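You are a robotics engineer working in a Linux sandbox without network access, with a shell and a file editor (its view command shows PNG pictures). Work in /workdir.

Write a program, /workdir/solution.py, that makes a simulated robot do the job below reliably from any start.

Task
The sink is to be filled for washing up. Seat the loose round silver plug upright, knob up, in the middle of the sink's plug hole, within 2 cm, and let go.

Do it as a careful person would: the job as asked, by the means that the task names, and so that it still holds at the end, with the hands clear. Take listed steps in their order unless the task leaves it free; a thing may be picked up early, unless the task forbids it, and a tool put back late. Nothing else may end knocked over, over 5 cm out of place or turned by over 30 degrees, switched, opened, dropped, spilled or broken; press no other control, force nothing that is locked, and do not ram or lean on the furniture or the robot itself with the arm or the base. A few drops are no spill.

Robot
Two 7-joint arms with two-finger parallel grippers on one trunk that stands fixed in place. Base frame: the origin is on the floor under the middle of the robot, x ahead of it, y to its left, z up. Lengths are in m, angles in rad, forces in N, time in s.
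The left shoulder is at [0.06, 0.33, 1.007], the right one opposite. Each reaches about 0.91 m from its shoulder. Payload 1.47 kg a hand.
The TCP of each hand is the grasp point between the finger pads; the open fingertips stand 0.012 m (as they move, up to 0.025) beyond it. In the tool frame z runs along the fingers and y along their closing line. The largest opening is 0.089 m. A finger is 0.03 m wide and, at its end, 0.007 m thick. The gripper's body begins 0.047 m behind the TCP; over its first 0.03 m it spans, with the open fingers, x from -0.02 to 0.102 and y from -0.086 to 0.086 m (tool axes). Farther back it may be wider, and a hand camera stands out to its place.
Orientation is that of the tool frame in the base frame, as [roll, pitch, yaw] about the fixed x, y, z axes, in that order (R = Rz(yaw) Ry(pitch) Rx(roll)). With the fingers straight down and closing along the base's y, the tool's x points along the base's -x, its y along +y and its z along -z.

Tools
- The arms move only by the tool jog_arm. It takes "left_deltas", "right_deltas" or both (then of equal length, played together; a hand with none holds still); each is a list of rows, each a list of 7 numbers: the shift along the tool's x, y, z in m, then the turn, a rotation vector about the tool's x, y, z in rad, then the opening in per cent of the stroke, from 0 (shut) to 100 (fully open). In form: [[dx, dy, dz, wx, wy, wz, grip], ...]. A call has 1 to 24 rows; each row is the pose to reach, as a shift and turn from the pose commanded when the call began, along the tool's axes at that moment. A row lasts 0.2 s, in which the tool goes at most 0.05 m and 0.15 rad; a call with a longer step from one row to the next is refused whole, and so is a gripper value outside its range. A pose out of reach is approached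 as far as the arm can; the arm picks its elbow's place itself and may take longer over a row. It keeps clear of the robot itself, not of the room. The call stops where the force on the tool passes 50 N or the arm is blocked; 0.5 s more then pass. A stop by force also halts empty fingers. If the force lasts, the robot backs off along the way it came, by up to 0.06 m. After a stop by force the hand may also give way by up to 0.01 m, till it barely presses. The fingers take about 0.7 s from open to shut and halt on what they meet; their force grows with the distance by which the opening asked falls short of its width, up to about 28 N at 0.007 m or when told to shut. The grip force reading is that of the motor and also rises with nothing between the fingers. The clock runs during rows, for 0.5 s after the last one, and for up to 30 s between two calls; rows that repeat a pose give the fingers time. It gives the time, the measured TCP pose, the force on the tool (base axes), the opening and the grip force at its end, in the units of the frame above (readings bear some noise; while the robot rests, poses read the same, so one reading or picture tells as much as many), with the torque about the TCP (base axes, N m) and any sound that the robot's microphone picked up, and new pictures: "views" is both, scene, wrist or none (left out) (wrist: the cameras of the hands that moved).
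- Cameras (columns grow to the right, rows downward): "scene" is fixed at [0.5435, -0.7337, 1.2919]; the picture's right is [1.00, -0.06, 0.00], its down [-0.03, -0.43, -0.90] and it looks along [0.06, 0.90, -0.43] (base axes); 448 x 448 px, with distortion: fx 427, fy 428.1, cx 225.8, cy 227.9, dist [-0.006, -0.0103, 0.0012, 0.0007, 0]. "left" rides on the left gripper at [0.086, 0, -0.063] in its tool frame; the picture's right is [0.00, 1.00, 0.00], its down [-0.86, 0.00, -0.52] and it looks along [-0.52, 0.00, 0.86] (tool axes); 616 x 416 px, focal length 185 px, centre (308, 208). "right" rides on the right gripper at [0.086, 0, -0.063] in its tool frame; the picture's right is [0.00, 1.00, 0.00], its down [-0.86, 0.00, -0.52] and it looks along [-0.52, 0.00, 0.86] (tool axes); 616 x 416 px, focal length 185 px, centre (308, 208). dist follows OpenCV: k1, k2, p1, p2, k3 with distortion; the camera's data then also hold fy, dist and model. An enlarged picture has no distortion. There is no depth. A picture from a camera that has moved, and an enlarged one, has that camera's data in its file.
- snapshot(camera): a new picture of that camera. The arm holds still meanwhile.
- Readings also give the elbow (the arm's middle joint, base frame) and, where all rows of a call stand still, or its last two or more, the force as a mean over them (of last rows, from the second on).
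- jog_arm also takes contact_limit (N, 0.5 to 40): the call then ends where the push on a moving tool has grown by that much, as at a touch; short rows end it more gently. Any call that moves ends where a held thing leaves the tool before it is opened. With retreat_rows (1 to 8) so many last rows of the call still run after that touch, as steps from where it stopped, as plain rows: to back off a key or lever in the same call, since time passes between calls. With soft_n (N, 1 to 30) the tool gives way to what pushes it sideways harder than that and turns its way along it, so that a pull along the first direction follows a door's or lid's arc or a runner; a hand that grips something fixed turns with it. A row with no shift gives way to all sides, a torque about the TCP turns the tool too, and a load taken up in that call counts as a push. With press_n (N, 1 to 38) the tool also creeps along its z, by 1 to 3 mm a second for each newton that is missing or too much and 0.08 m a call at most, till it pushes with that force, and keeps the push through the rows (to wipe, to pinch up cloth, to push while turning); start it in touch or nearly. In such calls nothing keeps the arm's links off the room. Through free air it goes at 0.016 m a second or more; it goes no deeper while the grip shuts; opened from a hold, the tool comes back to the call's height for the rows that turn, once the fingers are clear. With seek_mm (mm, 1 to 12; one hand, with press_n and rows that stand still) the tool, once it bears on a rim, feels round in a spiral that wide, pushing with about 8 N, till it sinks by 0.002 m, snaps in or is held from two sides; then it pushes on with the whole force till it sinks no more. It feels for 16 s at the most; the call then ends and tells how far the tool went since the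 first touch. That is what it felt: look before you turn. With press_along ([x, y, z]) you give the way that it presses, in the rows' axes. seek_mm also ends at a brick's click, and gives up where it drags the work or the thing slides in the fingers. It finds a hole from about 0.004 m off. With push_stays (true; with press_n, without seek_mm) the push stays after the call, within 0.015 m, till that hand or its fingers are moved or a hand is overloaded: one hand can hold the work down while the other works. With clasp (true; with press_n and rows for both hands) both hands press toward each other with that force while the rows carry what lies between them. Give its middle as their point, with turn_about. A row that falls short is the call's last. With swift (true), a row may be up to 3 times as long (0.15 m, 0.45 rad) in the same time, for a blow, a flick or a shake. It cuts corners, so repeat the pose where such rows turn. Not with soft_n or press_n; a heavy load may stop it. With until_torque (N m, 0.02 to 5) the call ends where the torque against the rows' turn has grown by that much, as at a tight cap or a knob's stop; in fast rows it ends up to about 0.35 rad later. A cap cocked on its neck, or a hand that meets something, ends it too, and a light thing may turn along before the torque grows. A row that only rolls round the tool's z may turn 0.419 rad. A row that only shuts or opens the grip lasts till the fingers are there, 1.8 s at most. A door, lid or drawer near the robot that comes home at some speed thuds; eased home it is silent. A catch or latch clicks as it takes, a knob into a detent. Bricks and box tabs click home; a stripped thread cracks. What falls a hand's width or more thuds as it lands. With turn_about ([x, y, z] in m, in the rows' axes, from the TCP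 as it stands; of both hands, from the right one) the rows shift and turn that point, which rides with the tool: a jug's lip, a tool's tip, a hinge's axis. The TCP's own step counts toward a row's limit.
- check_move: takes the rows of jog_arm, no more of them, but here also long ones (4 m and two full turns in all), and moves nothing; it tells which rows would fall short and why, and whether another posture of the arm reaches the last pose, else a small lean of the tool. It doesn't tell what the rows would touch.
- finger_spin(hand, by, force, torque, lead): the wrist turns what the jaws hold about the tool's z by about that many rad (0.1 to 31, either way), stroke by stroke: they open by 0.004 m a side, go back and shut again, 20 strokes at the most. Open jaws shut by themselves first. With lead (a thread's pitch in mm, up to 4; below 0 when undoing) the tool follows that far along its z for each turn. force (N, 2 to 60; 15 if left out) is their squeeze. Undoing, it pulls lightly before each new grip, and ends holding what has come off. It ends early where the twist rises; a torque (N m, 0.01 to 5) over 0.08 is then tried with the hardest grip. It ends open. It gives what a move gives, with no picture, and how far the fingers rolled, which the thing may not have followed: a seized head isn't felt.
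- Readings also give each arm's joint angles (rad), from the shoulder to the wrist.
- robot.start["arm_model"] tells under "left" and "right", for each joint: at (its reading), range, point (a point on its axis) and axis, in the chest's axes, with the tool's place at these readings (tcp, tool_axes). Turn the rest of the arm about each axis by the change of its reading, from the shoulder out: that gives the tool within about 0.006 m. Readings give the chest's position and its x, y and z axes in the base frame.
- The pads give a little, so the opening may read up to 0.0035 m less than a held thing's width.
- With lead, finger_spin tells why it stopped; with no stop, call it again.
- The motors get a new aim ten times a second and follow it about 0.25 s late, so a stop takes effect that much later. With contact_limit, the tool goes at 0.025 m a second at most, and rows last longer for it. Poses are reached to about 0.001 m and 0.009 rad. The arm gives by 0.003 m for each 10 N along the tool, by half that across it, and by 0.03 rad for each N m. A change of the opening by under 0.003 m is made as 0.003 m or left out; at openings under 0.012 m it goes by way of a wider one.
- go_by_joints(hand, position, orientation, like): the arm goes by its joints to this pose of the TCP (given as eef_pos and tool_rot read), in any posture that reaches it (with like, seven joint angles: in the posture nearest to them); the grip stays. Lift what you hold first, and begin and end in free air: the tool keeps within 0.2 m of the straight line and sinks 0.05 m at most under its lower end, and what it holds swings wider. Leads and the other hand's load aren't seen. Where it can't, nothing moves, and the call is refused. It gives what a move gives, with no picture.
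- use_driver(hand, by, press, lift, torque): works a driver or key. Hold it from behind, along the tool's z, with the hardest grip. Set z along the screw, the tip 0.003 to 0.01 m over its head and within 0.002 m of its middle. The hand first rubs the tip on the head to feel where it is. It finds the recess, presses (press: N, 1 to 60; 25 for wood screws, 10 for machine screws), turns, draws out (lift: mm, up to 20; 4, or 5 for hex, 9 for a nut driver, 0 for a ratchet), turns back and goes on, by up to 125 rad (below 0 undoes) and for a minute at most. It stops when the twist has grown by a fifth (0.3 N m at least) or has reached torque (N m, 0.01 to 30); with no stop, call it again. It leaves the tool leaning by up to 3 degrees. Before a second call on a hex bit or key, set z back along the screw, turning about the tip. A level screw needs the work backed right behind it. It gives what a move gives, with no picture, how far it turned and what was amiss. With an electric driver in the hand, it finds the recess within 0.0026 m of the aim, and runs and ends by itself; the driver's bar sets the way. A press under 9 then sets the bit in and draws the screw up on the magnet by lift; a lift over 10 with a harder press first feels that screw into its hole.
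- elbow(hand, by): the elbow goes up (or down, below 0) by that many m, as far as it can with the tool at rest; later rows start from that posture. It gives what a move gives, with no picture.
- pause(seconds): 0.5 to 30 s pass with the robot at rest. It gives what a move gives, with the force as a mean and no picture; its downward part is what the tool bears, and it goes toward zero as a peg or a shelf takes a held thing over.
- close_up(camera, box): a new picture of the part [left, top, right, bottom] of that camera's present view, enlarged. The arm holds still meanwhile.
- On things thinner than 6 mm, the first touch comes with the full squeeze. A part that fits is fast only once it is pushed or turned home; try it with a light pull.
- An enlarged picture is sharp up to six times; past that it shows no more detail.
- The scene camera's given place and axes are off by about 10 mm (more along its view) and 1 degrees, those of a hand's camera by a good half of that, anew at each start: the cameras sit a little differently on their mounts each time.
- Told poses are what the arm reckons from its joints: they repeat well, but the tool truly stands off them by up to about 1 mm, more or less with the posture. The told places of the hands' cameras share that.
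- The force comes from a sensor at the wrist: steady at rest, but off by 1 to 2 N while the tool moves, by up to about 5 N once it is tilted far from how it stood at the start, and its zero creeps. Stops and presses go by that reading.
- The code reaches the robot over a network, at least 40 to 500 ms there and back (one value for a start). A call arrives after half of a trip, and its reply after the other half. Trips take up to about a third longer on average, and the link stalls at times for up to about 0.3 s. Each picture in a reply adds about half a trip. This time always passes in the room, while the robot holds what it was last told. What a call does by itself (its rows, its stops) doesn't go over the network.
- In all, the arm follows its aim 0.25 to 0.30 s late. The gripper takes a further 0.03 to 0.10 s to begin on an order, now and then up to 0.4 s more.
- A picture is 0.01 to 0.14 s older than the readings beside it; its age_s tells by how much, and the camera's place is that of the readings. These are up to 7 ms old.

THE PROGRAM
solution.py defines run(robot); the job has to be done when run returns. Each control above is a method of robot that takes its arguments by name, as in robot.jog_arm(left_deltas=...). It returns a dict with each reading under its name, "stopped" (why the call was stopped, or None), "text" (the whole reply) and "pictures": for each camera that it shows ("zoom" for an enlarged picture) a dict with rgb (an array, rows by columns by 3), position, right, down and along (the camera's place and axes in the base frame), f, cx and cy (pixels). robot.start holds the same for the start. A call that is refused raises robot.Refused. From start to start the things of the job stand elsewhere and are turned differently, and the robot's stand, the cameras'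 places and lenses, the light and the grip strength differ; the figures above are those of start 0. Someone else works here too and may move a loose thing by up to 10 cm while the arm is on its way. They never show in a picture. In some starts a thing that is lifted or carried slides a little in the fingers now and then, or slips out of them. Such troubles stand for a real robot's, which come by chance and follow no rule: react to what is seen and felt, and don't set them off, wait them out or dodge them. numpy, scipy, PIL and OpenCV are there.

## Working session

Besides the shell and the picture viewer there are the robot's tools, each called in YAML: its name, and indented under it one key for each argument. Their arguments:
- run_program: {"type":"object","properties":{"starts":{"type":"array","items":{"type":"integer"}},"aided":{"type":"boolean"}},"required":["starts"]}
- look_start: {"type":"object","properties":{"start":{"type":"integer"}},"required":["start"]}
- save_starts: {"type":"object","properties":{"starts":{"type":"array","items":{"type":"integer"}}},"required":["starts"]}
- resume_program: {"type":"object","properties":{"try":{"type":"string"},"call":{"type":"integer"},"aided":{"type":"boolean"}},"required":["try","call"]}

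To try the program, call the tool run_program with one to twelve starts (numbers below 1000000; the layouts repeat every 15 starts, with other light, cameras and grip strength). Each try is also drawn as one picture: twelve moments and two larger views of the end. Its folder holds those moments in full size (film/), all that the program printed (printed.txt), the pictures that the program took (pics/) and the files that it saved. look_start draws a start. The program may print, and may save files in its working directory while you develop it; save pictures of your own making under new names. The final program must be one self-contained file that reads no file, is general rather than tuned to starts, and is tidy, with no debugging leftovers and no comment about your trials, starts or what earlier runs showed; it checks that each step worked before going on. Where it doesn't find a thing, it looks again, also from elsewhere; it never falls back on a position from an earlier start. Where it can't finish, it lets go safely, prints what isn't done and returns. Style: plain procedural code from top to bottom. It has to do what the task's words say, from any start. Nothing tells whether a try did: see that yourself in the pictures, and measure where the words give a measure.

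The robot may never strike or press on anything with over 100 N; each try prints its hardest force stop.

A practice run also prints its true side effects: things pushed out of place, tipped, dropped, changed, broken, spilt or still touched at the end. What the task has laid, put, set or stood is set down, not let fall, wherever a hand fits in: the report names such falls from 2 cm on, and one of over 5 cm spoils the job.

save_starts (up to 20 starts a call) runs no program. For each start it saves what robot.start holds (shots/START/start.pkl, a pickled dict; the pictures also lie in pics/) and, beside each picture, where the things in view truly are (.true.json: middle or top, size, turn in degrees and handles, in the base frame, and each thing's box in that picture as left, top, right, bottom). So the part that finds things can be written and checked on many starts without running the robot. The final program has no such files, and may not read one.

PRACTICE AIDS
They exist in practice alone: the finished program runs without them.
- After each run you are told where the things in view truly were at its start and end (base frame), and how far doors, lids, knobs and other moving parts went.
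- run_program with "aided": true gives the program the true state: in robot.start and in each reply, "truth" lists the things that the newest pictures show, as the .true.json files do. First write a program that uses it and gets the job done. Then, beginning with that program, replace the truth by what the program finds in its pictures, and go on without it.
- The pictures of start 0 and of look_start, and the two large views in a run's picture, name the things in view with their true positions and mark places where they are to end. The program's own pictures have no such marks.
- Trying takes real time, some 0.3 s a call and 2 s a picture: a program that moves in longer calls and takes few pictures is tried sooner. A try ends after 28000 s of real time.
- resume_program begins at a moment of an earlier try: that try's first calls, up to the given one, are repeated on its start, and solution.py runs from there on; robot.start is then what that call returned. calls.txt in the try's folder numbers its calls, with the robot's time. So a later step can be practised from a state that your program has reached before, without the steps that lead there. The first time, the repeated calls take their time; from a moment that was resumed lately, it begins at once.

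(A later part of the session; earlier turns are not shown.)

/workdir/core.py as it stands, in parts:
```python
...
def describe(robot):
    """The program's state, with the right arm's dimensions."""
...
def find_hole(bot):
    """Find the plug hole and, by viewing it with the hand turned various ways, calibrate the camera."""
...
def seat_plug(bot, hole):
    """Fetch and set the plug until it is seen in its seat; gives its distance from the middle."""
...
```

run_program:
  starts: [24,36,39,40,41,42,43,44,45,46,47,48]

```text
start 24: the program ran to its end; ended at 59 s after 32 calls; force stops 0; side effects: none; picture: runs/020_start24/film.png
truly, at the start (base frame, m): plug middle [0.655, 0.069, 0.925], turned 0.0 degrees; kitchen sink plug hole top [0.823, -0.225, 0.74], turned -90.0 degrees; microwave door middle [0.708, 0.556, 0.991], turned to 0.0 degrees (shut 0.0, open 100.0); microwave power dial middle [0.68, 0.326, 1.044], turned to 180.0 degrees (shut 0.0, open 180.0); microwave timer dial middle [0.68, 0.326, 0.947], turned to -0.0 degrees (shut 0.0, open 300.0)
truly, at the end (base frame, m): plug middle [0.824, -0.225, 0.754], turned -28.0 degrees; kitchen sink plug hole top [0.823, -0.225, 0.74], turned -90.0 degrees; tap lever middle [1.028, -0.285, 0.982], turned to 0.0 degrees (shut 0.0, open 40.0); tap spout middle [0.989, -0.292, 1.182], turned to 60.0 degrees (shut 0.0, open 60.0); microwave door middle [0.708, 0.556, 0.991], turned to 0.0 degrees (shut 0.0, open 100.0); tub of dish soap middle [0.848, -0.605, 0.932], turned 0.0 degrees
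truly, parts that move: microwave door turns from 0 (shut) to 100 (open) degrees: 0 at the start, 0 to 0 on the way, 0 at the end; microwave power dial turns from 0 (shut) to 180 (open) degrees: 180 at the start, 180 to 180 on the way, 180 at the end; microwave timer dial turns from 0 (shut) to 300 (open) degrees: -0 at the start, -0 to -0 on the way, -0 at the end; tap spout turns from 0 (shut) to 60 (open) degrees: 60 at the start, 60 to 60 on the way, 60 at the end; tap lever turns from 0 (shut) to 40 (open) degrees: 0 at the start, 0 to 0 on the way, 0 at the end
PLUG [-0.169  0.294  0.192] up 0.68; grip True dz -6.6; carry True 46.4 ; PLUG [0.    0.    0.022] up 0.69; Done: the plug stands knob up, 0 mm from the middle of the plug hole.

start 36: the program ran to its end; ended at 59 s after 33 calls; force stops 0; side effects: none; picture: runs/020_start36/film.png
truly, at the start (base frame, m): plug middle [0.655, 0.069, 0.925], turned 0.0 degrees; kitchen sink plug hole top [0.823, -0.225, 0.74], turned -90.0 degrees; microwave power dial middle [0.68, 0.326, 1.044], turned to 180.0 degrees (shut 0.0, open 180.0); microwave timer dial middle [0.68, 0.326, 0.947], turned to -0.0 degrees (shut 0.0, open 300.0)
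truly, at the end (base frame, m): plug middle [0.824, -0.225, 0.754], turned -28.0 degrees; kitchen sink plug hole top [0.823, -0.225, 0.74], turned -90.0 degrees; tap spout middle [0.989, -0.292, 1.182], turned to 60.0 degrees (shut 0.0, open 60.0); microwave power dial middle [0.68, 0.326, 1.044], turned to 180.0 degrees (shut 0.0, open 180.0); tub of dish soap middle [0.851, -0.605, 0.932], turned 0.0 degrees; microwave timer dial middle [0.68, 0.326, 0.947], turned to -0.0 degrees (shut 0.0, open 300.0); microwave door middle [0.708, 0.556, 0.991], turned to 0.0 degrees (shut 0.0, open 100.0)
truly, parts that move: microwave power dial turns from 0 (shut) to 180 (open) degrees: 180 at the start, 180 to 180 on the way, 180 at the end; microwave timer dial turns from 0 (shut) to 300 (open) degrees: -0 at the start, -0 to -0 on the way, -0 at the end; microwave door turns from 0 (shut) to 100 (open) degrees: 0 at the start, 0 to 0 on the way, 0 at the end; tap spout turns from 0 (shut) to 60 (open) degrees: 60 at the start, 60 to 60 on the way, 60 at the end; tap lever turns from 0 (shut) to 40 (open) degrees: 0 at the start, 0 to 0 on the way, 0 at the end
PLUG [-0.169  0.294  0.191] up 0.70; grip True dz -4.9; carry True 47.0 ; PLUG [0.    0.    0.022] up 0.62; Done: the plug stands knob up, 1 mm from the middle of the plug hole.

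start 39: the program ran to its end; ended at 70 s after 33 calls; force stops 0; side effects: none; picture: runs/020_start39/film.png
truly, at the start (base frame, m): plug middle [0.655, 0.069, 0.925], turned 0.0 degrees; kitchen sink plug hole top [0.823, -0.225, 0.74], turned -90.0 degrees; microwave power dial middle [0.68, 0.326, 1.044], turned to 180.0 degrees (shut 0.0, open 180.0)
truly, at the end (base frame, m): plug middle [0.825, -0.225, 0.755], turned -27.0 degrees; kitchen sink plug hole top [0.823, -0.225, 0.74], turned -90.0 degrees; microwave power dial middle [0.68, 0.326, 1.044], turned to 180.0 degrees (shut 0.0, open 180.0); tub of dish soap middle [0.848, -0.605, 0.932], turned 0.0 degrees; microwave timer dial middle [0.68, 0.326, 0.947], turned to -0.0 degrees (shut 0.0, open 300.0); microwave door middle [0.708, 0.556, 0.991], turned to 0.0 degrees (shut 0.0, open 100.0)
truly, parts that move: microwave power dial turns from 0 (shut) to 180 (open) degrees: 180 at the start, 180 to 180 on the way, 180 at the end; microwave timer dial turns from 0 (shut) to 300 (open) degrees: -0 at the start, -0 to -0 on the way, -0 at the end; microwave door turns from 0 (shut) to 100 (open) degrees: 0 at the start, 0 to 0 on the way, 0 at the end; tap lever turns from 0 (shut) to 40 (open) degrees: 0 at the start, 0 to 0 on the way, 0 at the end; tap spout turns from 0 (shut) to 60 (open) degrees: 60 at the start, 60 to 60 on the way, 60 at the end
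PLUG [-0.169  0.295  0.192] up 0.70; grip True dz -4.5; carry True 55.7 ; PLUG [0.001 0.001 0.028] up 0.67; Done: the plug stands knob up, 1 mm from the middle of the plug hole.

start 40: the program ran to its end; ended at 62 s after 33 calls; force stops 0; side effects: none; picture: runs/020_start40/film.png
truly, at the start (base frame, m): plug middle [0.655, 0.019, 0.925], turned 0.0 degrees; kitchen sink plug hole top [0.823, -0.275, 0.74], turned -90.0 degrees; microwave power dial middle [0.68, 0.276, 1.044], turned to 180.0 degrees (shut 0.0, open 180.0); microwave timer dial middle [0.68, 0.276, 0.947], turned to -0.0 degrees (shut 0.0, open 300.0)
truly, at the end (base frame, m): plug middle [0.822, -0.275, 0.755], turned -32.0 degrees; kitchen sink plug hole top [0.823, -0.275, 0.74], turned -90.0 degrees; microwave power dial middle [0.68, 0.276, 1.044], turned to 180.0 degrees (shut 0.0, open 180.0); microwave door middle [0.708, 0.506, 0.991], turned to 0.0 degrees (shut 0.0, open 100.0); tub of dish soap middle [0.818, -0.699, 0.932], turned 0.0 degrees; microwave timer dial middle [0.68, 0.276, 0.947], turned to -0.0 degrees (shut 0.0, open 300.0)
truly, parts that move: microwave power dial turns from 0 (shut) to 180 (open) degrees: 180 at the start, 180 to 180 on the way, 180 at the end; microwave timer dial turns from 0 (shut) to 300 (open) degrees: -0 at the start, -0 to -0 on the way, -0 at the end; microwave door turns from 0 (shut) to 100 (open) degrees: 0 at the start, 0 to 0 on the way, 0 at the end; tap lever turns from 0 (shut) to 40 (open) degrees: 0 at the start, 0 to 0 on the way, 0 at the end
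PLUG [-0.168  0.295  0.192] up 0.70; grip True dz -5.6; carry True 49.4 ; PLUG [-0.002  0.     0.023] up 0.64; Done: the plug stands knob up, 2 mm from the middle of the plug hole.

start 41: the program ran to its end; ended at 49 s after 33 calls; force stops 0; side effects: none; picture: runs/020_start41/film.png
truly, at the start (base frame, m): plug middle [0.655, 0.069, 0.925], turned 0.0 degrees; kitchen sink plug hole top [0.823, -0.225, 0.74], turned -90.0 degrees; microwave power dial middle [0.68, 0.326, 1.044], turned to 180.0 degrees (shut 0.0, open 180.0)
truly, at the end (base frame, m): plug middle [0.824, -0.224, 0.754], turned -28.0 degrees; kitchen sink plug hole top [0.823, -0.225, 0.74], turned -90.0 degrees; tap spout middle [0.989, -0.292, 1.182], turned to 60.0 degrees (shut 0.0, open 60.0); tub of dish soap middle [0.887, -0.605, 0.932], turned 0.0 degrees; microwave timer dial middle [0.68, 0.326, 0.947], turned to -0.0 degrees (shut 0.0, open 300.0)
truly, parts that move: microwave power dial turns from 0 (shut) to 180 (open) degrees: 180 at the start, 180 to 180 on the way, 180 at the end; microwave timer dial turns from 0 (shut) to 300 (open) degrees: -0 at the start, -0 to -0 on the way, -0 at the end; tap spout turns from 0 (shut) to 60 (open) degrees: 60 at the start, 60 to 60 on the way, 60 at the end; tap lever turns from 0 (shut) to 40 (open) degrees: 0 at the start, 0 to 0 on the way, 0 at the end
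PLUG [-0.169  0.294  0.192] up 0.72; grip True dz -5.4; carry True 38.9 ; PLUG [0.001 0.001 0.023] up 0.64; Done: the plug stands knob up, 1 mm from the middle of the plug hole.

start 42: the program ran to its end; ended at 51 s after 33 calls; force stops 0; side effects: none; picture: runs/020_start42/film.png
truly, at the start (base frame, m): plug middle [0.655, 0.069, 0.925], turned 0.0 degrees; kitchen sink plug hole top [0.823, -0.225, 0.74], turned -90.0 degrees; microwave power dial middle [0.68, 0.326, 1.044], turned to 180.0 degrees (shut 0.0, open 180.0)
truly, at the end (base frame, m): plug middle [0.822, -0.225, 0.755], turned -28.0 degrees; kitchen sink plug hole top [0.823, -0.225, 0.74], turned -90.0 degrees; tap spout middle [0.989, -0.292, 1.182], turned to 60.0 degrees (shut 0.0, open 60.0); tub of dish soap middle [0.753, -0.605, 0.932], turned 0.0 degrees; microwave power dial middle [0.68, 0.326, 1.044], turned to 180.0 degrees (shut 0.0, open 180.0); microwave timer dial middle [0.68, 0.326, 0.947], turned to -0.0 degrees (shut 0.0, open 300.0); microwave door middle [0.708, 0.556, 0.991], turned to 0.0 degrees (shut 0.0, open 100.0)
truly, parts that move: microwave power dial turns from 0 (shut) to 180 (open) degrees: 180 at the start, 180 to 180 on the way, 180 at the end; microwave timer dial turns from 0 (shut) to 300 (open) degrees: -0 at the start, -0 to -0 on the way, -0 at the end; microwave door turns from 0 (shut) to 100 (open) degrees: 0 at the start, 0 to 0 on the way, 0 at the end; tap spout turns from 0 (shut) to 60 (open) degrees: 60 at the start, 60 to 60 on the way, 60 at the end; tap lever turns from 0 (shut) to 40 (open) degrees: 0 at the start, 0 to 0 on the way, 0 at the end
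PLUG [-0.168  0.296  0.191] up 0.64; grip True dz -5.0; carry True 41.2 ; PLUG [-0.002 -0.     0.029] up 0.66; Done: the plug stands knob up, 2 mm from the middle of the plug hole.

start 43: the program ran to its end; ended at 65 s after 33 calls; force stops 0; side effects: none; picture: runs/020_start43/film.png
truly, at the start (base frame, m): plug middle [0.655, 0.069, 0.925], turned 0.0 degrees; kitchen sink plug hole top [0.823, -0.225, 0.74], turned -90.0 degrees; microwave power dial middle [0.68, 0.326, 1.044], turned to 180.0 degrees (shut 0.0, open 180.0); microwave timer dial middle [0.68, 0.326, 0.947], turned to -0.0 degrees (shut 0.0, open 300.0)
truly, at the end (base frame, m): plug middle [0.825, -0.226, 0.754], turned -28.0 degrees; kitchen sink plug hole top [0.823, -0.225, 0.74], turned -90.0 degrees; tap spout middle [0.989, -0.292, 1.182], turned to 60.0 degrees (shut 0.0, open 60.0); microwave power dial middle [0.68, 0.326, 1.044], turned to 180.0 degrees (shut 0.0, open 180.0); tub of dish soap middle [0.761, -0.605, 0.932], turned 0.0 degrees; microwave timer dial middle [0.68, 0.326, 0.947], turned to -0.0 degrees (shut 0.0, open 300.0); microwave door middle [0.708, 0.556, 0.991], turned to 0.0 degrees (shut 0.0, open 100.0)
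truly, parts that move: microwave power dial turns from 0 (shut) to 180 (open) degrees: 180 at the start, 180 to 180 on the way, 180 at the end; microwave timer dial turns from 0 (shut) to 300 (open) degrees: -0 at the start, -0 to -0 on the way, -0 at the end; microwave door turns from 0 (shut) to 100 (open) degrees: 0 at the start, 0 to 0 on the way, 0 at the end; tap spout turns from 0 (shut) to 60 (open) degrees: 60 at the start, 60 to 60 on the way, 60 at the end; tap lever turns from 0 (shut) to 40 (open) degrees: 0 at the start, 0 to 0 on the way, 0 at the end
PLUG [-0.169  0.294  0.19 ] up 0.66; grip True dz -5.6; carry True 51.2 ; PLUG [ 0.001 -0.001  0.021] up 0.67; Done: the plug stands knob up, 2 mm from the middle of the plug hole.

start 44: the program ran to its end; ended at 67 s after 45 calls; force stops 0; side effects: none; picture: runs/020_start44/film.png
truly, at the start (base frame, m): plug middle [0.655, 0.069, 0.925], turned 0.0 degrees; kitchen sink plug hole top [0.823, -0.225, 0.74], turned -90.0 degrees; microwave power dial middle [0.68, 0.326, 1.044], turned to 180.0 degrees (shut 0.0, open 180.0); microwave timer dial middle [0.68, 0.326, 0.947], turned to -0.0 degrees (shut 0.0, open 300.0)
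truly, at the end (base frame, m): plug middle [0.824, -0.225, 0.754], turned -28.0 degrees; kitchen sink plug hole top [0.823, -0.225, 0.74], turned -90.0 degrees; tap spout middle [0.989, -0.292, 1.182], turned to 60.0 degrees (shut 0.0, open 60.0); microwave power dial middle [0.68, 0.326, 1.044], turned to 180.0 degrees (shut 0.0, open 180.0); tub of dish soap middle [0.761, -0.605, 0.932], turned 0.0 degrees; microwave timer dial middle [0.68, 0.326, 0.947], turned to -0.0 degrees (shut 0.0, open 300.0); microwave door middle [0.708, 0.556, 0.991], turned to 0.0 degrees (shut 0.0, open 100.0)
truly, parts that move: microwave power dial turns from 0 (shut) to 180 (open) degrees: 180 at the start, 180 to 180 on the way, 180 at the end; microwave timer dial turns from 0 (shut) to 300 (open) degrees: -0 at the start, -0 to -0 on the way, -0 at the end; microwave door turns from 0 (shut) to 100 (open) degrees: 0 at the start, 0 to 0 on the way, 0 at the end; tap spout turns from 0 (shut) to 60 (open) degrees: 60 at the start, 60 to 60 on the way, 60 at the end; tap lever turns from 0 (shut) to 40 (open) degrees: 0 at the start, 0 to 0 on the way, 0 at the end
PLUG [-0.168  0.294  0.192] up 0.69; grip True dz -4.5; [NOTE 34.4 ['stopped in row 4 (right hand): the held thing left the tool; the commanded pose is now the measured one']] carry False 34.4 [0.656 0.068 0.974]; The plug slipped from the fingers; looking again.
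PLUG [-0.167  0.293  0.192] up 0.70; grip True dz -5.1; carry True 56.5 ; PLUG [0.    0.001 0.028] up 0.64; Done: the plug stands knob up, 1 mm from the middle of the plug hole.

start 45: the program ran to its end; ended at 53 s after 33 calls; force stops 0; side effects: none; picture: runs/020_start45/film.png
truly, at the start (base frame, m): plug middle [0.655, 0.069, 0.925], turned 0.0 degrees; kitchen sink plug hole top [0.823, -0.225, 0.74], turned -90.0 degrees; microwave power dial middle [0.68, 0.326, 1.044], turned to 180.0 degrees (shut 0.0, open 180.0); microwave timer dial middle [0.68, 0.326, 0.947], turned to -0.0 degrees (shut 0.0, open 300.0)
truly, at the end (base frame, m): plug middle [0.826, -0.225, 0.755], turned -28.0 degrees; kitchen sink plug hole top [0.823, -0.225, 0.74], turned -90.0 degrees; tap spout middle [0.989, -0.292, 1.182], turned to 60.0 degrees (shut 0.0, open 60.0); microwave power dial middle [0.68, 0.326, 1.044], turned to 180.0 degrees (shut 0.0, open 180.0); tub of dish soap middle [0.745, -0.605, 0.932], turned 0.0 degrees; microwave timer dial middle [0.68, 0.326, 0.947], turned to -0.0 degrees (shut 0.0, open 300.0); microwave door middle [0.708, 0.556, 0.991], turned to 0.0 degrees (shut 0.0, open 100.0)
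truly, parts that move: microwave power dial turns from 0 (shut) to 180 (open) degrees: 180 at the start, 180 to 180 on the way, 180 at the end; microwave timer dial turns from 0 (shut) to 300 (open) degrees: -0 at the start, -0 to -0 on the way, -0 at the end; microwave door turns from 0 (shut) to 100 (open) degrees: 0 at the start, 0 to 0 on the way, 0 at the end; tap spout turns from 0 (shut) to 60 (open) degrees: 60 at the start, 60 to 60 on the way, 60 at the end; tap lever turns from 0 (shut) to 40 (open) degrees: 0 at the start, 0 to 0 on the way, 0 at the end
PLUG [-0.169  0.294  0.191] up 0.69; grip True dz -4.5; carry True 41.1 ; PLUG [ 0.003 -0.001  0.024] up 0.68; Done: the plug stands knob up, 3 mm from the middle of the plug hole.

start 46: the program ran to its end; ended at 141 s after 76 calls; force stops 0; side effects: none; picture: runs/020_start46/film.png
truly, at the start (base frame, m): plug middle [0.655, 0.019, 0.925], turned 0.0 degrees; kitchen sink plug hole top [0.823, -0.275, 0.74], turned -90.0 degrees; microwave power dial middle [0.68, 0.276, 1.044], turned to 180.0 degrees (shut 0.0, open 180.0); microwave timer dial middle [0.68, 0.276, 0.947], turned to -0.0 degrees (shut 0.0, open 300.0)
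truly, at the end (base frame, m): plug middle [0.825, -0.276, 0.754], turned 50.0 degrees; kitchen sink plug hole top [0.823, -0.275, 0.74], turned -90.0 degrees; tap spout middle [0.989, -0.342, 1.182], turned to 60.0 degrees (shut 0.0, open 60.0); microwave power dial middle [0.68, 0.276, 1.044], turned to 180.0 degrees (shut 0.0, open 180.0); microwave door middle [0.708, 0.506, 0.991], turned to 0.0 degrees (shut 0.0, open 100.0); microwave timer dial middle [0.68, 0.276, 0.947], turned to -0.0 degrees (shut 0.0, open 300.0)
truly, parts that move: microwave power dial turns from 0 (shut) to 180 (open) degrees: 180 at the start, 180 to 180 on the way, 180 at the end; microwave timer dial turns from 0 (shut) to 300 (open) degrees: -0 at the start, -0 to -0 on the way, -0 at the end; microwave door turns from 0 (shut) to 100 (open) degrees: 0 at the start, 0 to 0 on the way, 0 at the end; tap spout turns from 0 (shut) to 60 (open) degrees: 60 at the start, 60 to 60 on the way, 60 at the end; tap lever turns from 0 (shut) to 40 (open) degrees: 0 at the start, 0 to 0 on the way, 0 at the end; right sink unit sink cupboard door turns from 0 (shut) to 94 (open) degrees: 0 at the start, 0 to 0 on the way, 0 at the end
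PLUG [-0.169  0.295  0.192] up 0.73; grip True dz -4.4; [NOTE 41.4 ['stopped in row 4 (right hand): the held thing left the tool; the commanded pose is now the measured one']] carry False 41.4 [0.656 0.018 0.975]; The plug slipped from the fingers; looking again.
PLUG [-0.167  0.294  0.191] up 0.76; grip True dz -5.1; [NOTE 61.1 ['heard: thud', 'stopped in row 5 (right hand): the held thing left the tool; the commanded pose is now the measured one']] carry False 61.1 [ 0.707 -0.109  0.976]; The plug slipped from the fingers; looking again.
PLUG [-0.093 -0.135  0.022] up 0.56; plan [-3.  4.  0.] [-3.  4.  0.] to 0; grip True dz -7.5; shift True; PLUG [-0.075 -0.04   0.021] up 0.69; grip True dz -5.5; carry True 127.2 ; PLUG [ 0.    -0.001  0.021] up 0.63; Done: the plug stands knob up, 1 mm from the middle of the plug hole.

start 47: the program ran to its end; ended at 117 s after 64 calls; force stops 0; side effects: none; picture: runs/020_start47/film.png
truly, at the start (base frame, m): plug middle [0.655, 0.069, 0.925], turned 0.0 degrees; kitchen sink plug hole top [0.823, -0.225, 0.74], turned -90.0 degrees; microwave power dial middle [0.68, 0.326, 1.044], turned to 180.0 degrees (shut 0.0, open 180.0); microwave timer dial middle [0.68, 0.326, 0.947], turned to -0.0 degrees (shut 0.0, open 300.0)
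truly, at the end (base frame, m): plug middle [0.825, -0.225, 0.755], turned 44.0 degrees; kitchen sink plug hole top [0.823, -0.225, 0.74], turned -90.0 degrees; microwave power dial middle [0.68, 0.326, 1.044], turned to 180.0 degrees (shut 0.0, open 180.0); tub of dish soap middle [0.747, -0.605, 0.932], turned 0.0 degrees; microwave timer dial middle [0.68, 0.326, 0.947], turned to -0.0 degrees (shut 0.0, open 300.0); microwave door middle [0.708, 0.556, 0.991], turned to 0.0 degrees (shut 0.0, open 100.0)
truly, parts that move: microwave power dial turns from 0 (shut) to 180 (open) degrees: 180 at the start, 180 to 180 on the way, 180 at the end; microwave timer dial turns from 0 (shut) to 300 (open) degrees: -0 at the start, -0 to -0 on the way, -0 at the end; microwave door turns from 0 (shut) to 100 (open) degrees: 0 at the start, 0 to 0 on the way, 0 at the end; tap spout turns from 0 (shut) to 60 (open) degrees: 60 at the start, 60 to 60 on the way, 60 at the end; tap lever turns from 0 (shut) to 40 (open) degrees: 0 at the start, 0 to 0 on the way, 0 at the end; left sink unit sink cupboard door turns from 0 (shut) to 94 (open) degrees: 0 at the start, 0 to 0 on the way, 0 at the end; right sink unit sink cupboard door turns from 0 (shut) to 94 (open) degrees: 0 at the start, 0 to 0 on the way, 0 at the end
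PLUG [-0.168  0.294  0.191] up 0.69; grip True dz -3.5; [NOTE 40.8 ['heard: thud', 'stopped in row 7 (right hand): the held thing left the tool; the commanded pose is now the measured one']] carry False 40.8 [ 0.726 -0.114  0.976]; The plug slipped from the fingers; looking again.
PLUG [-0.106  0.157  0.021] up 0.64; plan [-46.  -4.  -4.] [ 6. -4. -4.] to 0; grip True dz -3.8; shift True; PLUG [-0.076 -0.04   0.019] up 0.71; grip True dz -4.1; carry True 105.5 ; PLUG [ 0.002 -0.     0.021] up 0.65; Done: the plug stands knob up, 2 mm from the middle of the plug hole.

start 48: the program ran to its end; ended at 56 s after 33 calls; force stops 0; side effects: none; picture: runs/020_start48/film.png
truly, at the start (base frame, m): plug middle [0.655, 0.019, 0.925], turned 0.0 degrees; kitchen sink plug hole top [0.823, -0.275, 0.74], turned -90.0 degrees; microwave power dial middle [0.68, 0.276, 1.044], turned to 180.0 degrees (shut 0.0, open 180.0); microwave timer dial middle [0.68, 0.276, 0.947], turned to -0.0 degrees (shut 0.0, open 300.0)
truly, at the end (base frame, m): plug middle [0.823, -0.276, 0.755], turned -29.0 degrees; kitchen sink plug hole top [0.823, -0.275, 0.74], turned -90.0 degrees; microwave power dial middle [0.68, 0.276, 1.044], turned to 180.0 degrees (shut 0.0, open 180.0); microwave door middle [0.708, 0.506, 0.991], turned to 0.0 degrees (shut 0.0, open 100.0)
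truly, parts that move: microwave power dial turns from 0 (shut) to 180 (open) degrees: 180 at the start, 180 to 180 on the way, 180 at the end; microwave timer dial turns from 0 (shut) to 300 (open) degrees: -0 at the start, -0 to -0 on the way, -0 at the end; microwave door turns from 0 (shut) to 100 (open) degrees: 0 at the start, 0 to 0 on the way, 0 at the end; tap lever turns from 0 (shut) to 40 (open) degrees: 0 at the start, 0 to 0 on the way, 0 at the end; tap spout turns from 0 (shut) to 60 (open) degrees: 60 at the start, 60 to 60 on the way, 60 at the end
PLUG [-0.167  0.294  0.192] up 0.71; grip True dz -5.5; carry True 43.2 ; PLUG [-0.001 -0.001  0.028] up 0.65; Done: the plug stands knob up, 1 mm from the middle of the plug hole.
```

```bash
cd /workdir && cp core.py core_v2.py && cat > resume_tail.py <<'E'

import pickle
def run(robot):
    bot=describe(SimpleNamespace(start=pickle.load(open('/workdir/shots/0/start.pkl','rb'))))
    bot.robot=robot;bot.now=robot.start
    hole=find_hole(bot)
    print('hole',hole)
    global find_plug
    f=find_plug
    find_plug=lambda b,h,s:f(b,h,True)
    try: print('offset',seat_plug(bot,hole))
    except CannotFinish as e: print('CANNOT',e)
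E
cat core.py resume_tail.py log_tail.py > solution.py; sed -n 22,34p runs/009_start24/calls.txt
```

```text
22 38.9 s jog_arm
23 40.6 s jog_arm
24 42.2 s jog_arm
25 43.7 s jog_arm
26 44.2 s close_up
27 44.6 s close_up
28 45.0 s close_up
29 45.5 s close_up
30 45.9 s close_up
31 46.4 s close_up
32 48.8 s jog_arm
33 49.3 s close_up
34 49.7 s close_up
```

resume_program:
  try: "011_start36"
  call: 24
  aided: true

```text
start 36: the program ran to its end; ended at 216 s after 113 calls; force stops 0; side effects: none; picture: runs/021_start36/film.png
truly, at the start (base frame, m): plug middle [0.655, 0.069, 0.925], turned 0.0 degrees; kitchen sink plug hole top [0.823, -0.225, 0.74], turned -90.0 degrees; microwave power dial middle [0.68, 0.326, 1.044], turned to 180.0 degrees (shut 0.0, open 180.0); microwave timer dial middle [0.68, 0.326, 0.947], turned to -0.0 degrees (shut 0.0, open 300.0)
truly, at the end (base frame, m): plug middle [0.826, -0.225, 0.754], turned -38.0 degrees; kitchen sink plug hole top [0.823, -0.225, 0.74], turned -90.0 degrees; microwave power dial middle [0.68, 0.326, 1.044], turned to 180.0 degrees (shut 0.0, open 180.0); tub of dish soap middle [0.851, -0.605, 0.932], turned 0.0 degrees; microwave timer dial middle [0.68, 0.326, 0.947], turned to -0.0 degrees (shut 0.0, open 300.0); microwave door middle [0.708, 0.556, 0.991], turned to 0.0 degrees (shut 0.0, open 100.0)
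truly, parts that move: microwave power dial turns from 0 (shut) to 180 (open) degrees: 180 at the start, 180 to 180 on the way, 180 at the end; microwave timer dial turns from 0 (shut) to 300 (open) degrees: -0 at the start, -0 to -0 on the way, -0 at the end; microwave door turns from 0 (shut) to 100 (open) degrees: 0 at the start, 0 to 0 on the way, 0 at the end; tap spout turns from 0 (shut) to 60 (open) degrees: 60 at the start, 60 to 60 on the way, 60 at the end; tap lever turns from 0 (shut) to 40 (open) degrees: 0 at the start, 0 to 0 on the way, 0 at the end; left sink unit sink cupboard door turns from 0 (shut) to 94 (open) degrees: 0 at the start, 0 to 0 on the way, 0 at the end; right sink unit sink cupboard door turns from 0 (shut) to 94 (open) degrees: 0 at the start, 0 to 0 on the way, 0 at the end
hole [ 0.82301902 -0.2244707   0.74066907]
PLUG [-0.129  0.144  0.026] [-0. -0. -1.] 0.72 (true [-0.129  0.143  0.003] 180); plan [-46. -16.   0.] [83. 24. -4.] to 140; shift True; PLUG [-0.075 -0.043  0.025] [ 0.    0.66 -0.75] 0.57 (true [-0.074 -0.032  0.009] 139); plan [ 92. -40.   6.] [-46.  40.  18.] to 58; shift True; PLUG [-0.085 -0.028  0.02 ] up 0.79 (true [-0.084 -0.029  0.021] 0); grip True dz -4.8; carry True 203.9 ; PLUG [0.003 0.    0.02 ] up 0.62 (true [ 0.003 -0.001  0.022] 1); offset 0.0028265794984654626
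```

View /workdir/runs/021_start36/film.png

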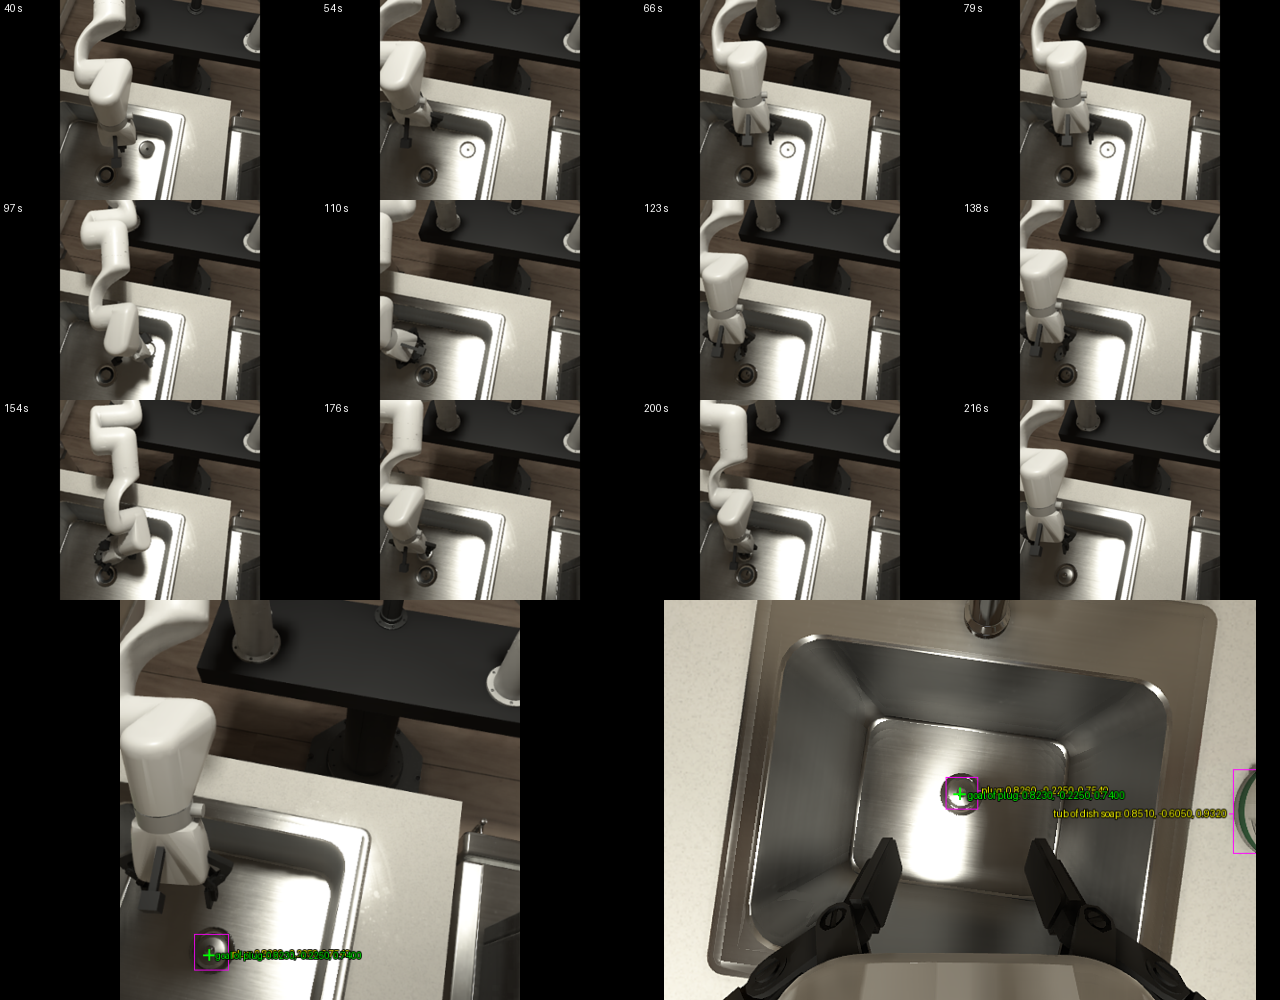

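```bash
cd /workdir && grep -v "^  fit" runs/021_start36/log.txt | cut -c1-260 | sed -n 12,70p
```

```text
jog_arm 6 88.5 [0.7487, -0.264, 0.8389] [-3.142, -0.173, 0.098] F [0.0, 0.0, -0.7] w 0.084 0.1 [0.049, 0.773, 0.065, 1.346, -0.061, 0.853, 0.031] []
jog_arm 10 96.6 [0.7014, -0.0873, 0.8331] [-3.14, 0.279, -0.803] F [-0.4, -0.7, -0.6] w 0.084 0.0 [0.26, 1.147, 0.045, 0.646, 0.206, 1.484, 1.052] []
jog_arm 12 99.7 [0.6993, -0.0856, 0.7746] [-3.14, 0.279, -0.801] F [0.0, -0.3, 0.0] w 0.084 0.1 [0.265, 1.175, 0.045, 0.757, 0.211, 1.344, 1.025] []
jog_arm 2 101.6 [0.6994, -0.0856, 0.775] [-3.14, 0.279, -0.794] F [0.4, 0.3, 2.4] w 0.0669 28.0 [0.265, 1.18, 0.045, 0.749, 0.209, 1.351, 1.019] []
jog_arm 3 103.1 [0.7005, -0.0878, 0.8323] [-3.14, 0.279, -0.803] F [-0.2, 0.0, -0.4] w 0.0669 28.4 [0.26, 1.134, 0.045, 0.668, 0.208, 1.471, 1.051] []
jog_arm 10 105.9 [0.7491, -0.2639, 0.839] [3.141, -0.171, 0.094] F [-0.5, -0.1, -0.8] w 0.0669 27.6 [0.054, 0.775, 0.059, 1.34, -0.054, 0.857, 0.03] []
jog_arm 11 109.6 [0.7499, -0.267, 0.8193] [-3.074, -0.424, 1.449] F [-0.3, -0.2, -0.8] w 0.0661 25.7 [-0.307, 1.066, 0.527, 0.991, -0.03, 1.178, -1.477] []
jog_arm 23 114.0 [0.7501, -0.2671, 0.7804] [-3.074, -0.424, 1.449] F [-0.1, -0.4, 0.3] w 0.0661 25.7 [-0.302, 1.124, 0.515, 1.002, -0.037, 1.117, -1.497] ["stopped in row 18 (right hand): the force on the tool changed by as much as was asked; the commanded pos
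jog_arm 2 115.4 [0.7501, -0.2671, 0.7804] [-3.074, -0.424, 1.449] F [-0.3, -0.1, -0.3] w 0.0848 0.1 [-0.302, 1.124, 0.515, 1.002, -0.037, 1.117, -1.497] []
jog_arm 4 117.0 [0.75, -0.2672, 0.8382] [-3.072, -0.424, 1.448] F [-0.3, -0.4, -0.6] w 0.0848 0.1 [-0.304, 1.045, 0.529, 0.974, -0.023, 1.215, -1.468] []
jog_arm 11 119.9 [0.7502, -0.2648, 0.8405] [-3.141, -0.178, 0.098] F [-0.2, -0.1, -0.7] w 0.0848 0.1 [0.052, 0.77, 0.058, 1.346, -0.052, 0.848, 0.024] []
jog_arm 4 121.5 [0.7496, -0.2638, 0.89] [3.133, -0.176, 0.103] F [0.1, 0.0, -0.5] w 0.0356 0.1 [0.059, 0.714, 0.058, 1.293, -0.054, 0.958, 0.024] []
jog_arm 4 123.0 [0.7683, -0.2333, 0.9932] [-3.14, -0.544, 0.136] F [0.1, -0.3, 0.1] w 0.0664 0.1 [0.073, 0.473, 0.077, 1.548, -0.058, 0.578, 0.033] []
jog_arm 1 124.3 [0.7691, -0.2315, 1.0141] [-3.14, -0.543, 0.136] F [-0.5, 0.3, 0.0] w 0.0843 0.0 [0.075, 0.463, 0.079, 1.504, -0.054, 0.634, 0.033] []
jog_arm 2 128.1 [0.7287, -0.1625, 1.0142] [-3.14, -0.546, 0.241] F [-0.1, -0.3, -0.7] w 0.0843 0.1 [0.143, 0.367, 0.119, 1.648, -0.073, 0.585, 0.051] []
jog_arm 4 132.7 [0.7288, -0.301, 1.0137] [-3.138, -0.541, 0.042] F [-0.2, 0.1, -0.4] w 0.0843 0.0 [0.003, 0.298, 0.044, 1.74, -0.017, 0.56, 0.01] []
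jog_arm 2 136.0 [0.7693, -0.2315, 1.0128] [3.135, -0.539, 0.14] F [-0.1, -0.2, 0.2] w 0.0843 0.1 [0.084, 0.466, 0.068, 1.499, -0.061, 0.639, 0.04] []
jog_arm 1 143.5 [0.7682, -0.2335, 0.9934] [-3.136, -0.552, 0.133] F [0.0, -0.4, -0.4] w 0.0843 0.1 [0.073, 0.469, 0.075, 1.557, -0.049, 0.565, 0.03] []
jog_arm 6 145.7 [0.7492, -0.265, 0.8398] [-3.142, -0.171, 0.096] F [-0.2, -0.1, -0.5] w 0.0843 0.1 [0.058, 0.771, 0.051, 1.34, -0.045, 0.859, 0.023] []
jog_arm 14 149.2 [0.7448, -0.2512, 0.8259] [3.007, 0.7, 1.611] F [-0.2, 0.0, 0.1] w 0.0843 0.0 [0.349, 1.002, -0.044, 1.049, -0.716, 1.251, -1.044] []
jog_arm 12 152.4 [0.7469, -0.2577, 0.7702] [3.004, 0.698, 1.597] F [-0.1, 0.2, -0.2] w 0.0843 0.0 [0.339, 1.103, -0.054, 1.026, -0.723, 1.187, -0.993] []
jog_arm 2 154.3 [0.7469, -0.2574, 0.7706] [3.004, 0.698, 1.597] F [0.0, -0.1, -0.1] w 0.068 28.2 [0.339, 1.101, -0.054, 1.026, -0.723, 1.187, -0.993] []
jog_arm 3 155.8 [0.7443, -0.2522, 0.8255] [2.997, 0.698, 1.592] F [-0.1, -0.1, -0.4] w 0.068 27.6 [0.351, 1.0, -0.047, 1.054, -0.712, 1.246, -1.03] []
jog_arm 14 159.5 [0.7502, -0.2646, 0.8396] [3.14, -0.174, 0.099] F [-0.2, 0.1, -0.3] w 0.0675 26.3 [0.065, 0.773, 0.044, 1.342, -0.04, 0.852, 0.017] []
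jog_arm 10 162.2 [0.7682, -0.2769, 0.8166] [2.725, -0.698, -0.803] F [0.0, -0.4, -1.3] w 0.0675 27.3 [0.499, 1.281, -0.545, 0.71, -0.276, 1.325, 1.337] []
jog_arm 23 166.4 [0.7679, -0.2769, 0.7807] [2.725, -0.698, -0.801] F [0.1, -0.3, 0.4] w 0.0675 27.0 [0.489, 1.346, -0.538, 0.688, -0.271, 1.295, 1.367] ["stopped in row 17 (right hand): the force on the tool changed by as much as was asked; the commanded pose 
jog_arm 11 169.4 [0.751, -0.2563, 0.775] [2.735, -0.71, -0.813] F [2.4, -3.4, 6.7] w 0.0675 27.3 [0.569, 1.278, -0.543, 0.846, -0.283, 1.241, 1.433] []
jog_arm 2 171.2 [0.7506, -0.2563, 0.775] [2.735, -0.71, -0.813] F [-0.1, -0.2, 0.0] w 0.084 0.0 [0.572, 1.274, -0.543, 0.855, -0.284, 1.237, 1.435] []
jog_arm 5 172.9 [0.7491, -0.2542, 0.831] [2.724, -0.695, -0.798] F [0.0, -0.1, -0.6] w 0.084 0.1 [0.586, 1.173, -0.548, 0.881, -0.291, 1.295, 1.368] []
jog_arm 10 175.7 [0.7505, -0.2633, 0.8405] [-3.142, -0.175, 0.094] F [-0.3, 0.2, -0.2] w 0.084 0.0 [0.075, 0.775, 0.031, 1.335, -0.028, 0.857, 0.017] []
jog_arm 4 177.2 [0.7499, -0.2641, 0.8894] [3.135, -0.174, 0.096] F [-0.5, -0.5, -1.0] w 0.0356 0.1 [0.079, 0.716, 0.028, 1.29, -0.031, 0.96, 0.017] []
jog_arm 4 178.8 [0.7687, -0.2327, 0.9934] [-3.134, -0.543, 0.128] F [0.2, -0.3, -0.7] w 0.0664 0.0 [0.096, 0.475, 0.049, 1.545, -0.031, 0.581, 0.024] []
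jog_arm 1 180.3 [0.7685, -0.2317, 1.0153] [3.135, -0.545, 0.145] F [-0.2, 0.1, -0.3] w 0.0843 0.1 [0.101, 0.457, 0.047, 1.508, -0.04, 0.634, 0.021] []
jog_arm 3 182.8 [0.7743, -0.2309, 0.9935] [-3.14, -0.237, 0.112] F [0.0, 0.0, -0.6] w 0.0664 0.0 [0.119, 0.759, 0.038, 0.942, -0.035, 1.203, 0.04] []
jog_arm 5 188.8 [0.7304, -0.2541, 0.8733] [-3.14, -0.239, 0.112] F [-0.6, -0.1, -0.1] w 0.0664 0.1 [0.082, 0.618, 0.038, 1.525, -0.03, 0.761, 0.017] []
jog_arm 3 192.8 [0.739, -0.2521, 0.8048] [3.141, -0.232, 0.112] F [0.0, 0.2, 0.0] w 0.0664 0.0 [0.087, 0.754, 0.033, 1.504, -0.035, 0.653, 0.023] []
jog_arm 4 195.0 [0.7384, -0.2522, 0.7843] [-3.141, -0.23, 0.112] F [0.0, 0.0, -0.4] w 0.0356 0.0 [0.089, 0.789, 0.031, 1.508, -0.037, 0.614, 0.023] []
jog_arm 19 198.2 [0.7385, -0.2522, 0.7746] [-3.141, -0.23, 0.112] F [-0.2, 0.0, 0.4] w 0.0356 0.0 [0.089, 0.806, 0.031, 1.508, -0.037, 0.597, 0.024] ["stopped in row 12 (right hand): the force on the tool changed by as much as was asked; the commanded pose now
jog_arm 2 199.5 [0.7389, -0.2522, 0.7753] [-3.141, -0.23, 0.114] F [1.3, 0.0, 1.8] w 0.0207 28.1 [0.089, 0.806, 0.031, 1.506, -0.038, 0.6, 0.024] []
jog_arm 4 201.1 [0.7376, -0.2526, 0.8071] [-3.14, -0.239, 0.114] F [0.0, 0.0, -0.7] w 0.0207 27.8 [0.087, 0.742, 0.033, 1.52, -0.035, 0.641, 0.023] []
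jog_arm 4 202.8 [0.8226, -0.2243, 0.8074] [3.135, -0.237, 0.141] F [0.0, 0.2, -0.7] w 0.0207 27.9 [0.126, 1.164, 0.033, 0.759, -0.042, 0.983, 0.014] []
jog_arm 1 203.9 [0.8244, -0.2247, 0.8028] [-3.138, -0.237, 0.138] F [-0.1, -0.2, -0.8] w 0.0207 27.9 [0.12, 1.187, 0.038, 0.731, -0.037, 0.986, 0.01] []
jog_arm 22 207.9 [0.8252, -0.2246, 0.783] [-3.138, -0.237, 0.138] F [0.9, 0.2, 0.1] w 0.0207 27.7 [0.122, 1.222, 0.038, 0.724, -0.037, 0.958, 0.01] ["stopped in row 16 (right hand): the force on the tool changed by as much as was asked; the commanded pose now 
jog_arm 2 209.3 [0.825, -0.2248, 0.7836] [-3.138, -0.237, 0.138] F [-0.2, -0.1, 0.0] w 0.0356 0.2 [0.12, 1.218, 0.038, 0.728, -0.037, 0.958, 0.01] []
jog_arm 4 210.8 [0.8243, -0.224, 0.8332] [-3.138, -0.237, 0.138] F [-0.1, 0.6, -0.8] w 0.0356 0.2 [0.122, 1.154, 0.038, 0.703, -0.035, 1.047, 0.01] []
jog_arm 6 213.6 [0.7691, -0.2325, 0.9932] [-3.138, -0.539, 0.135] F [0.0, 0.1, -0.4] w 0.0664 0.0 [0.098, 0.478, 0.047, 1.536, -0.033, 0.588, 0.019] []
jog_arm 1 215.3 [0.7685, -0.2316, 1.0151] [3.135, -0.548, 0.14] F [-0.2, 0.1, -0.4] w 0.0843 0.1 [0.105, 0.456, 0.042, 1.513, -0.042, 0.625, 0.026] []
```

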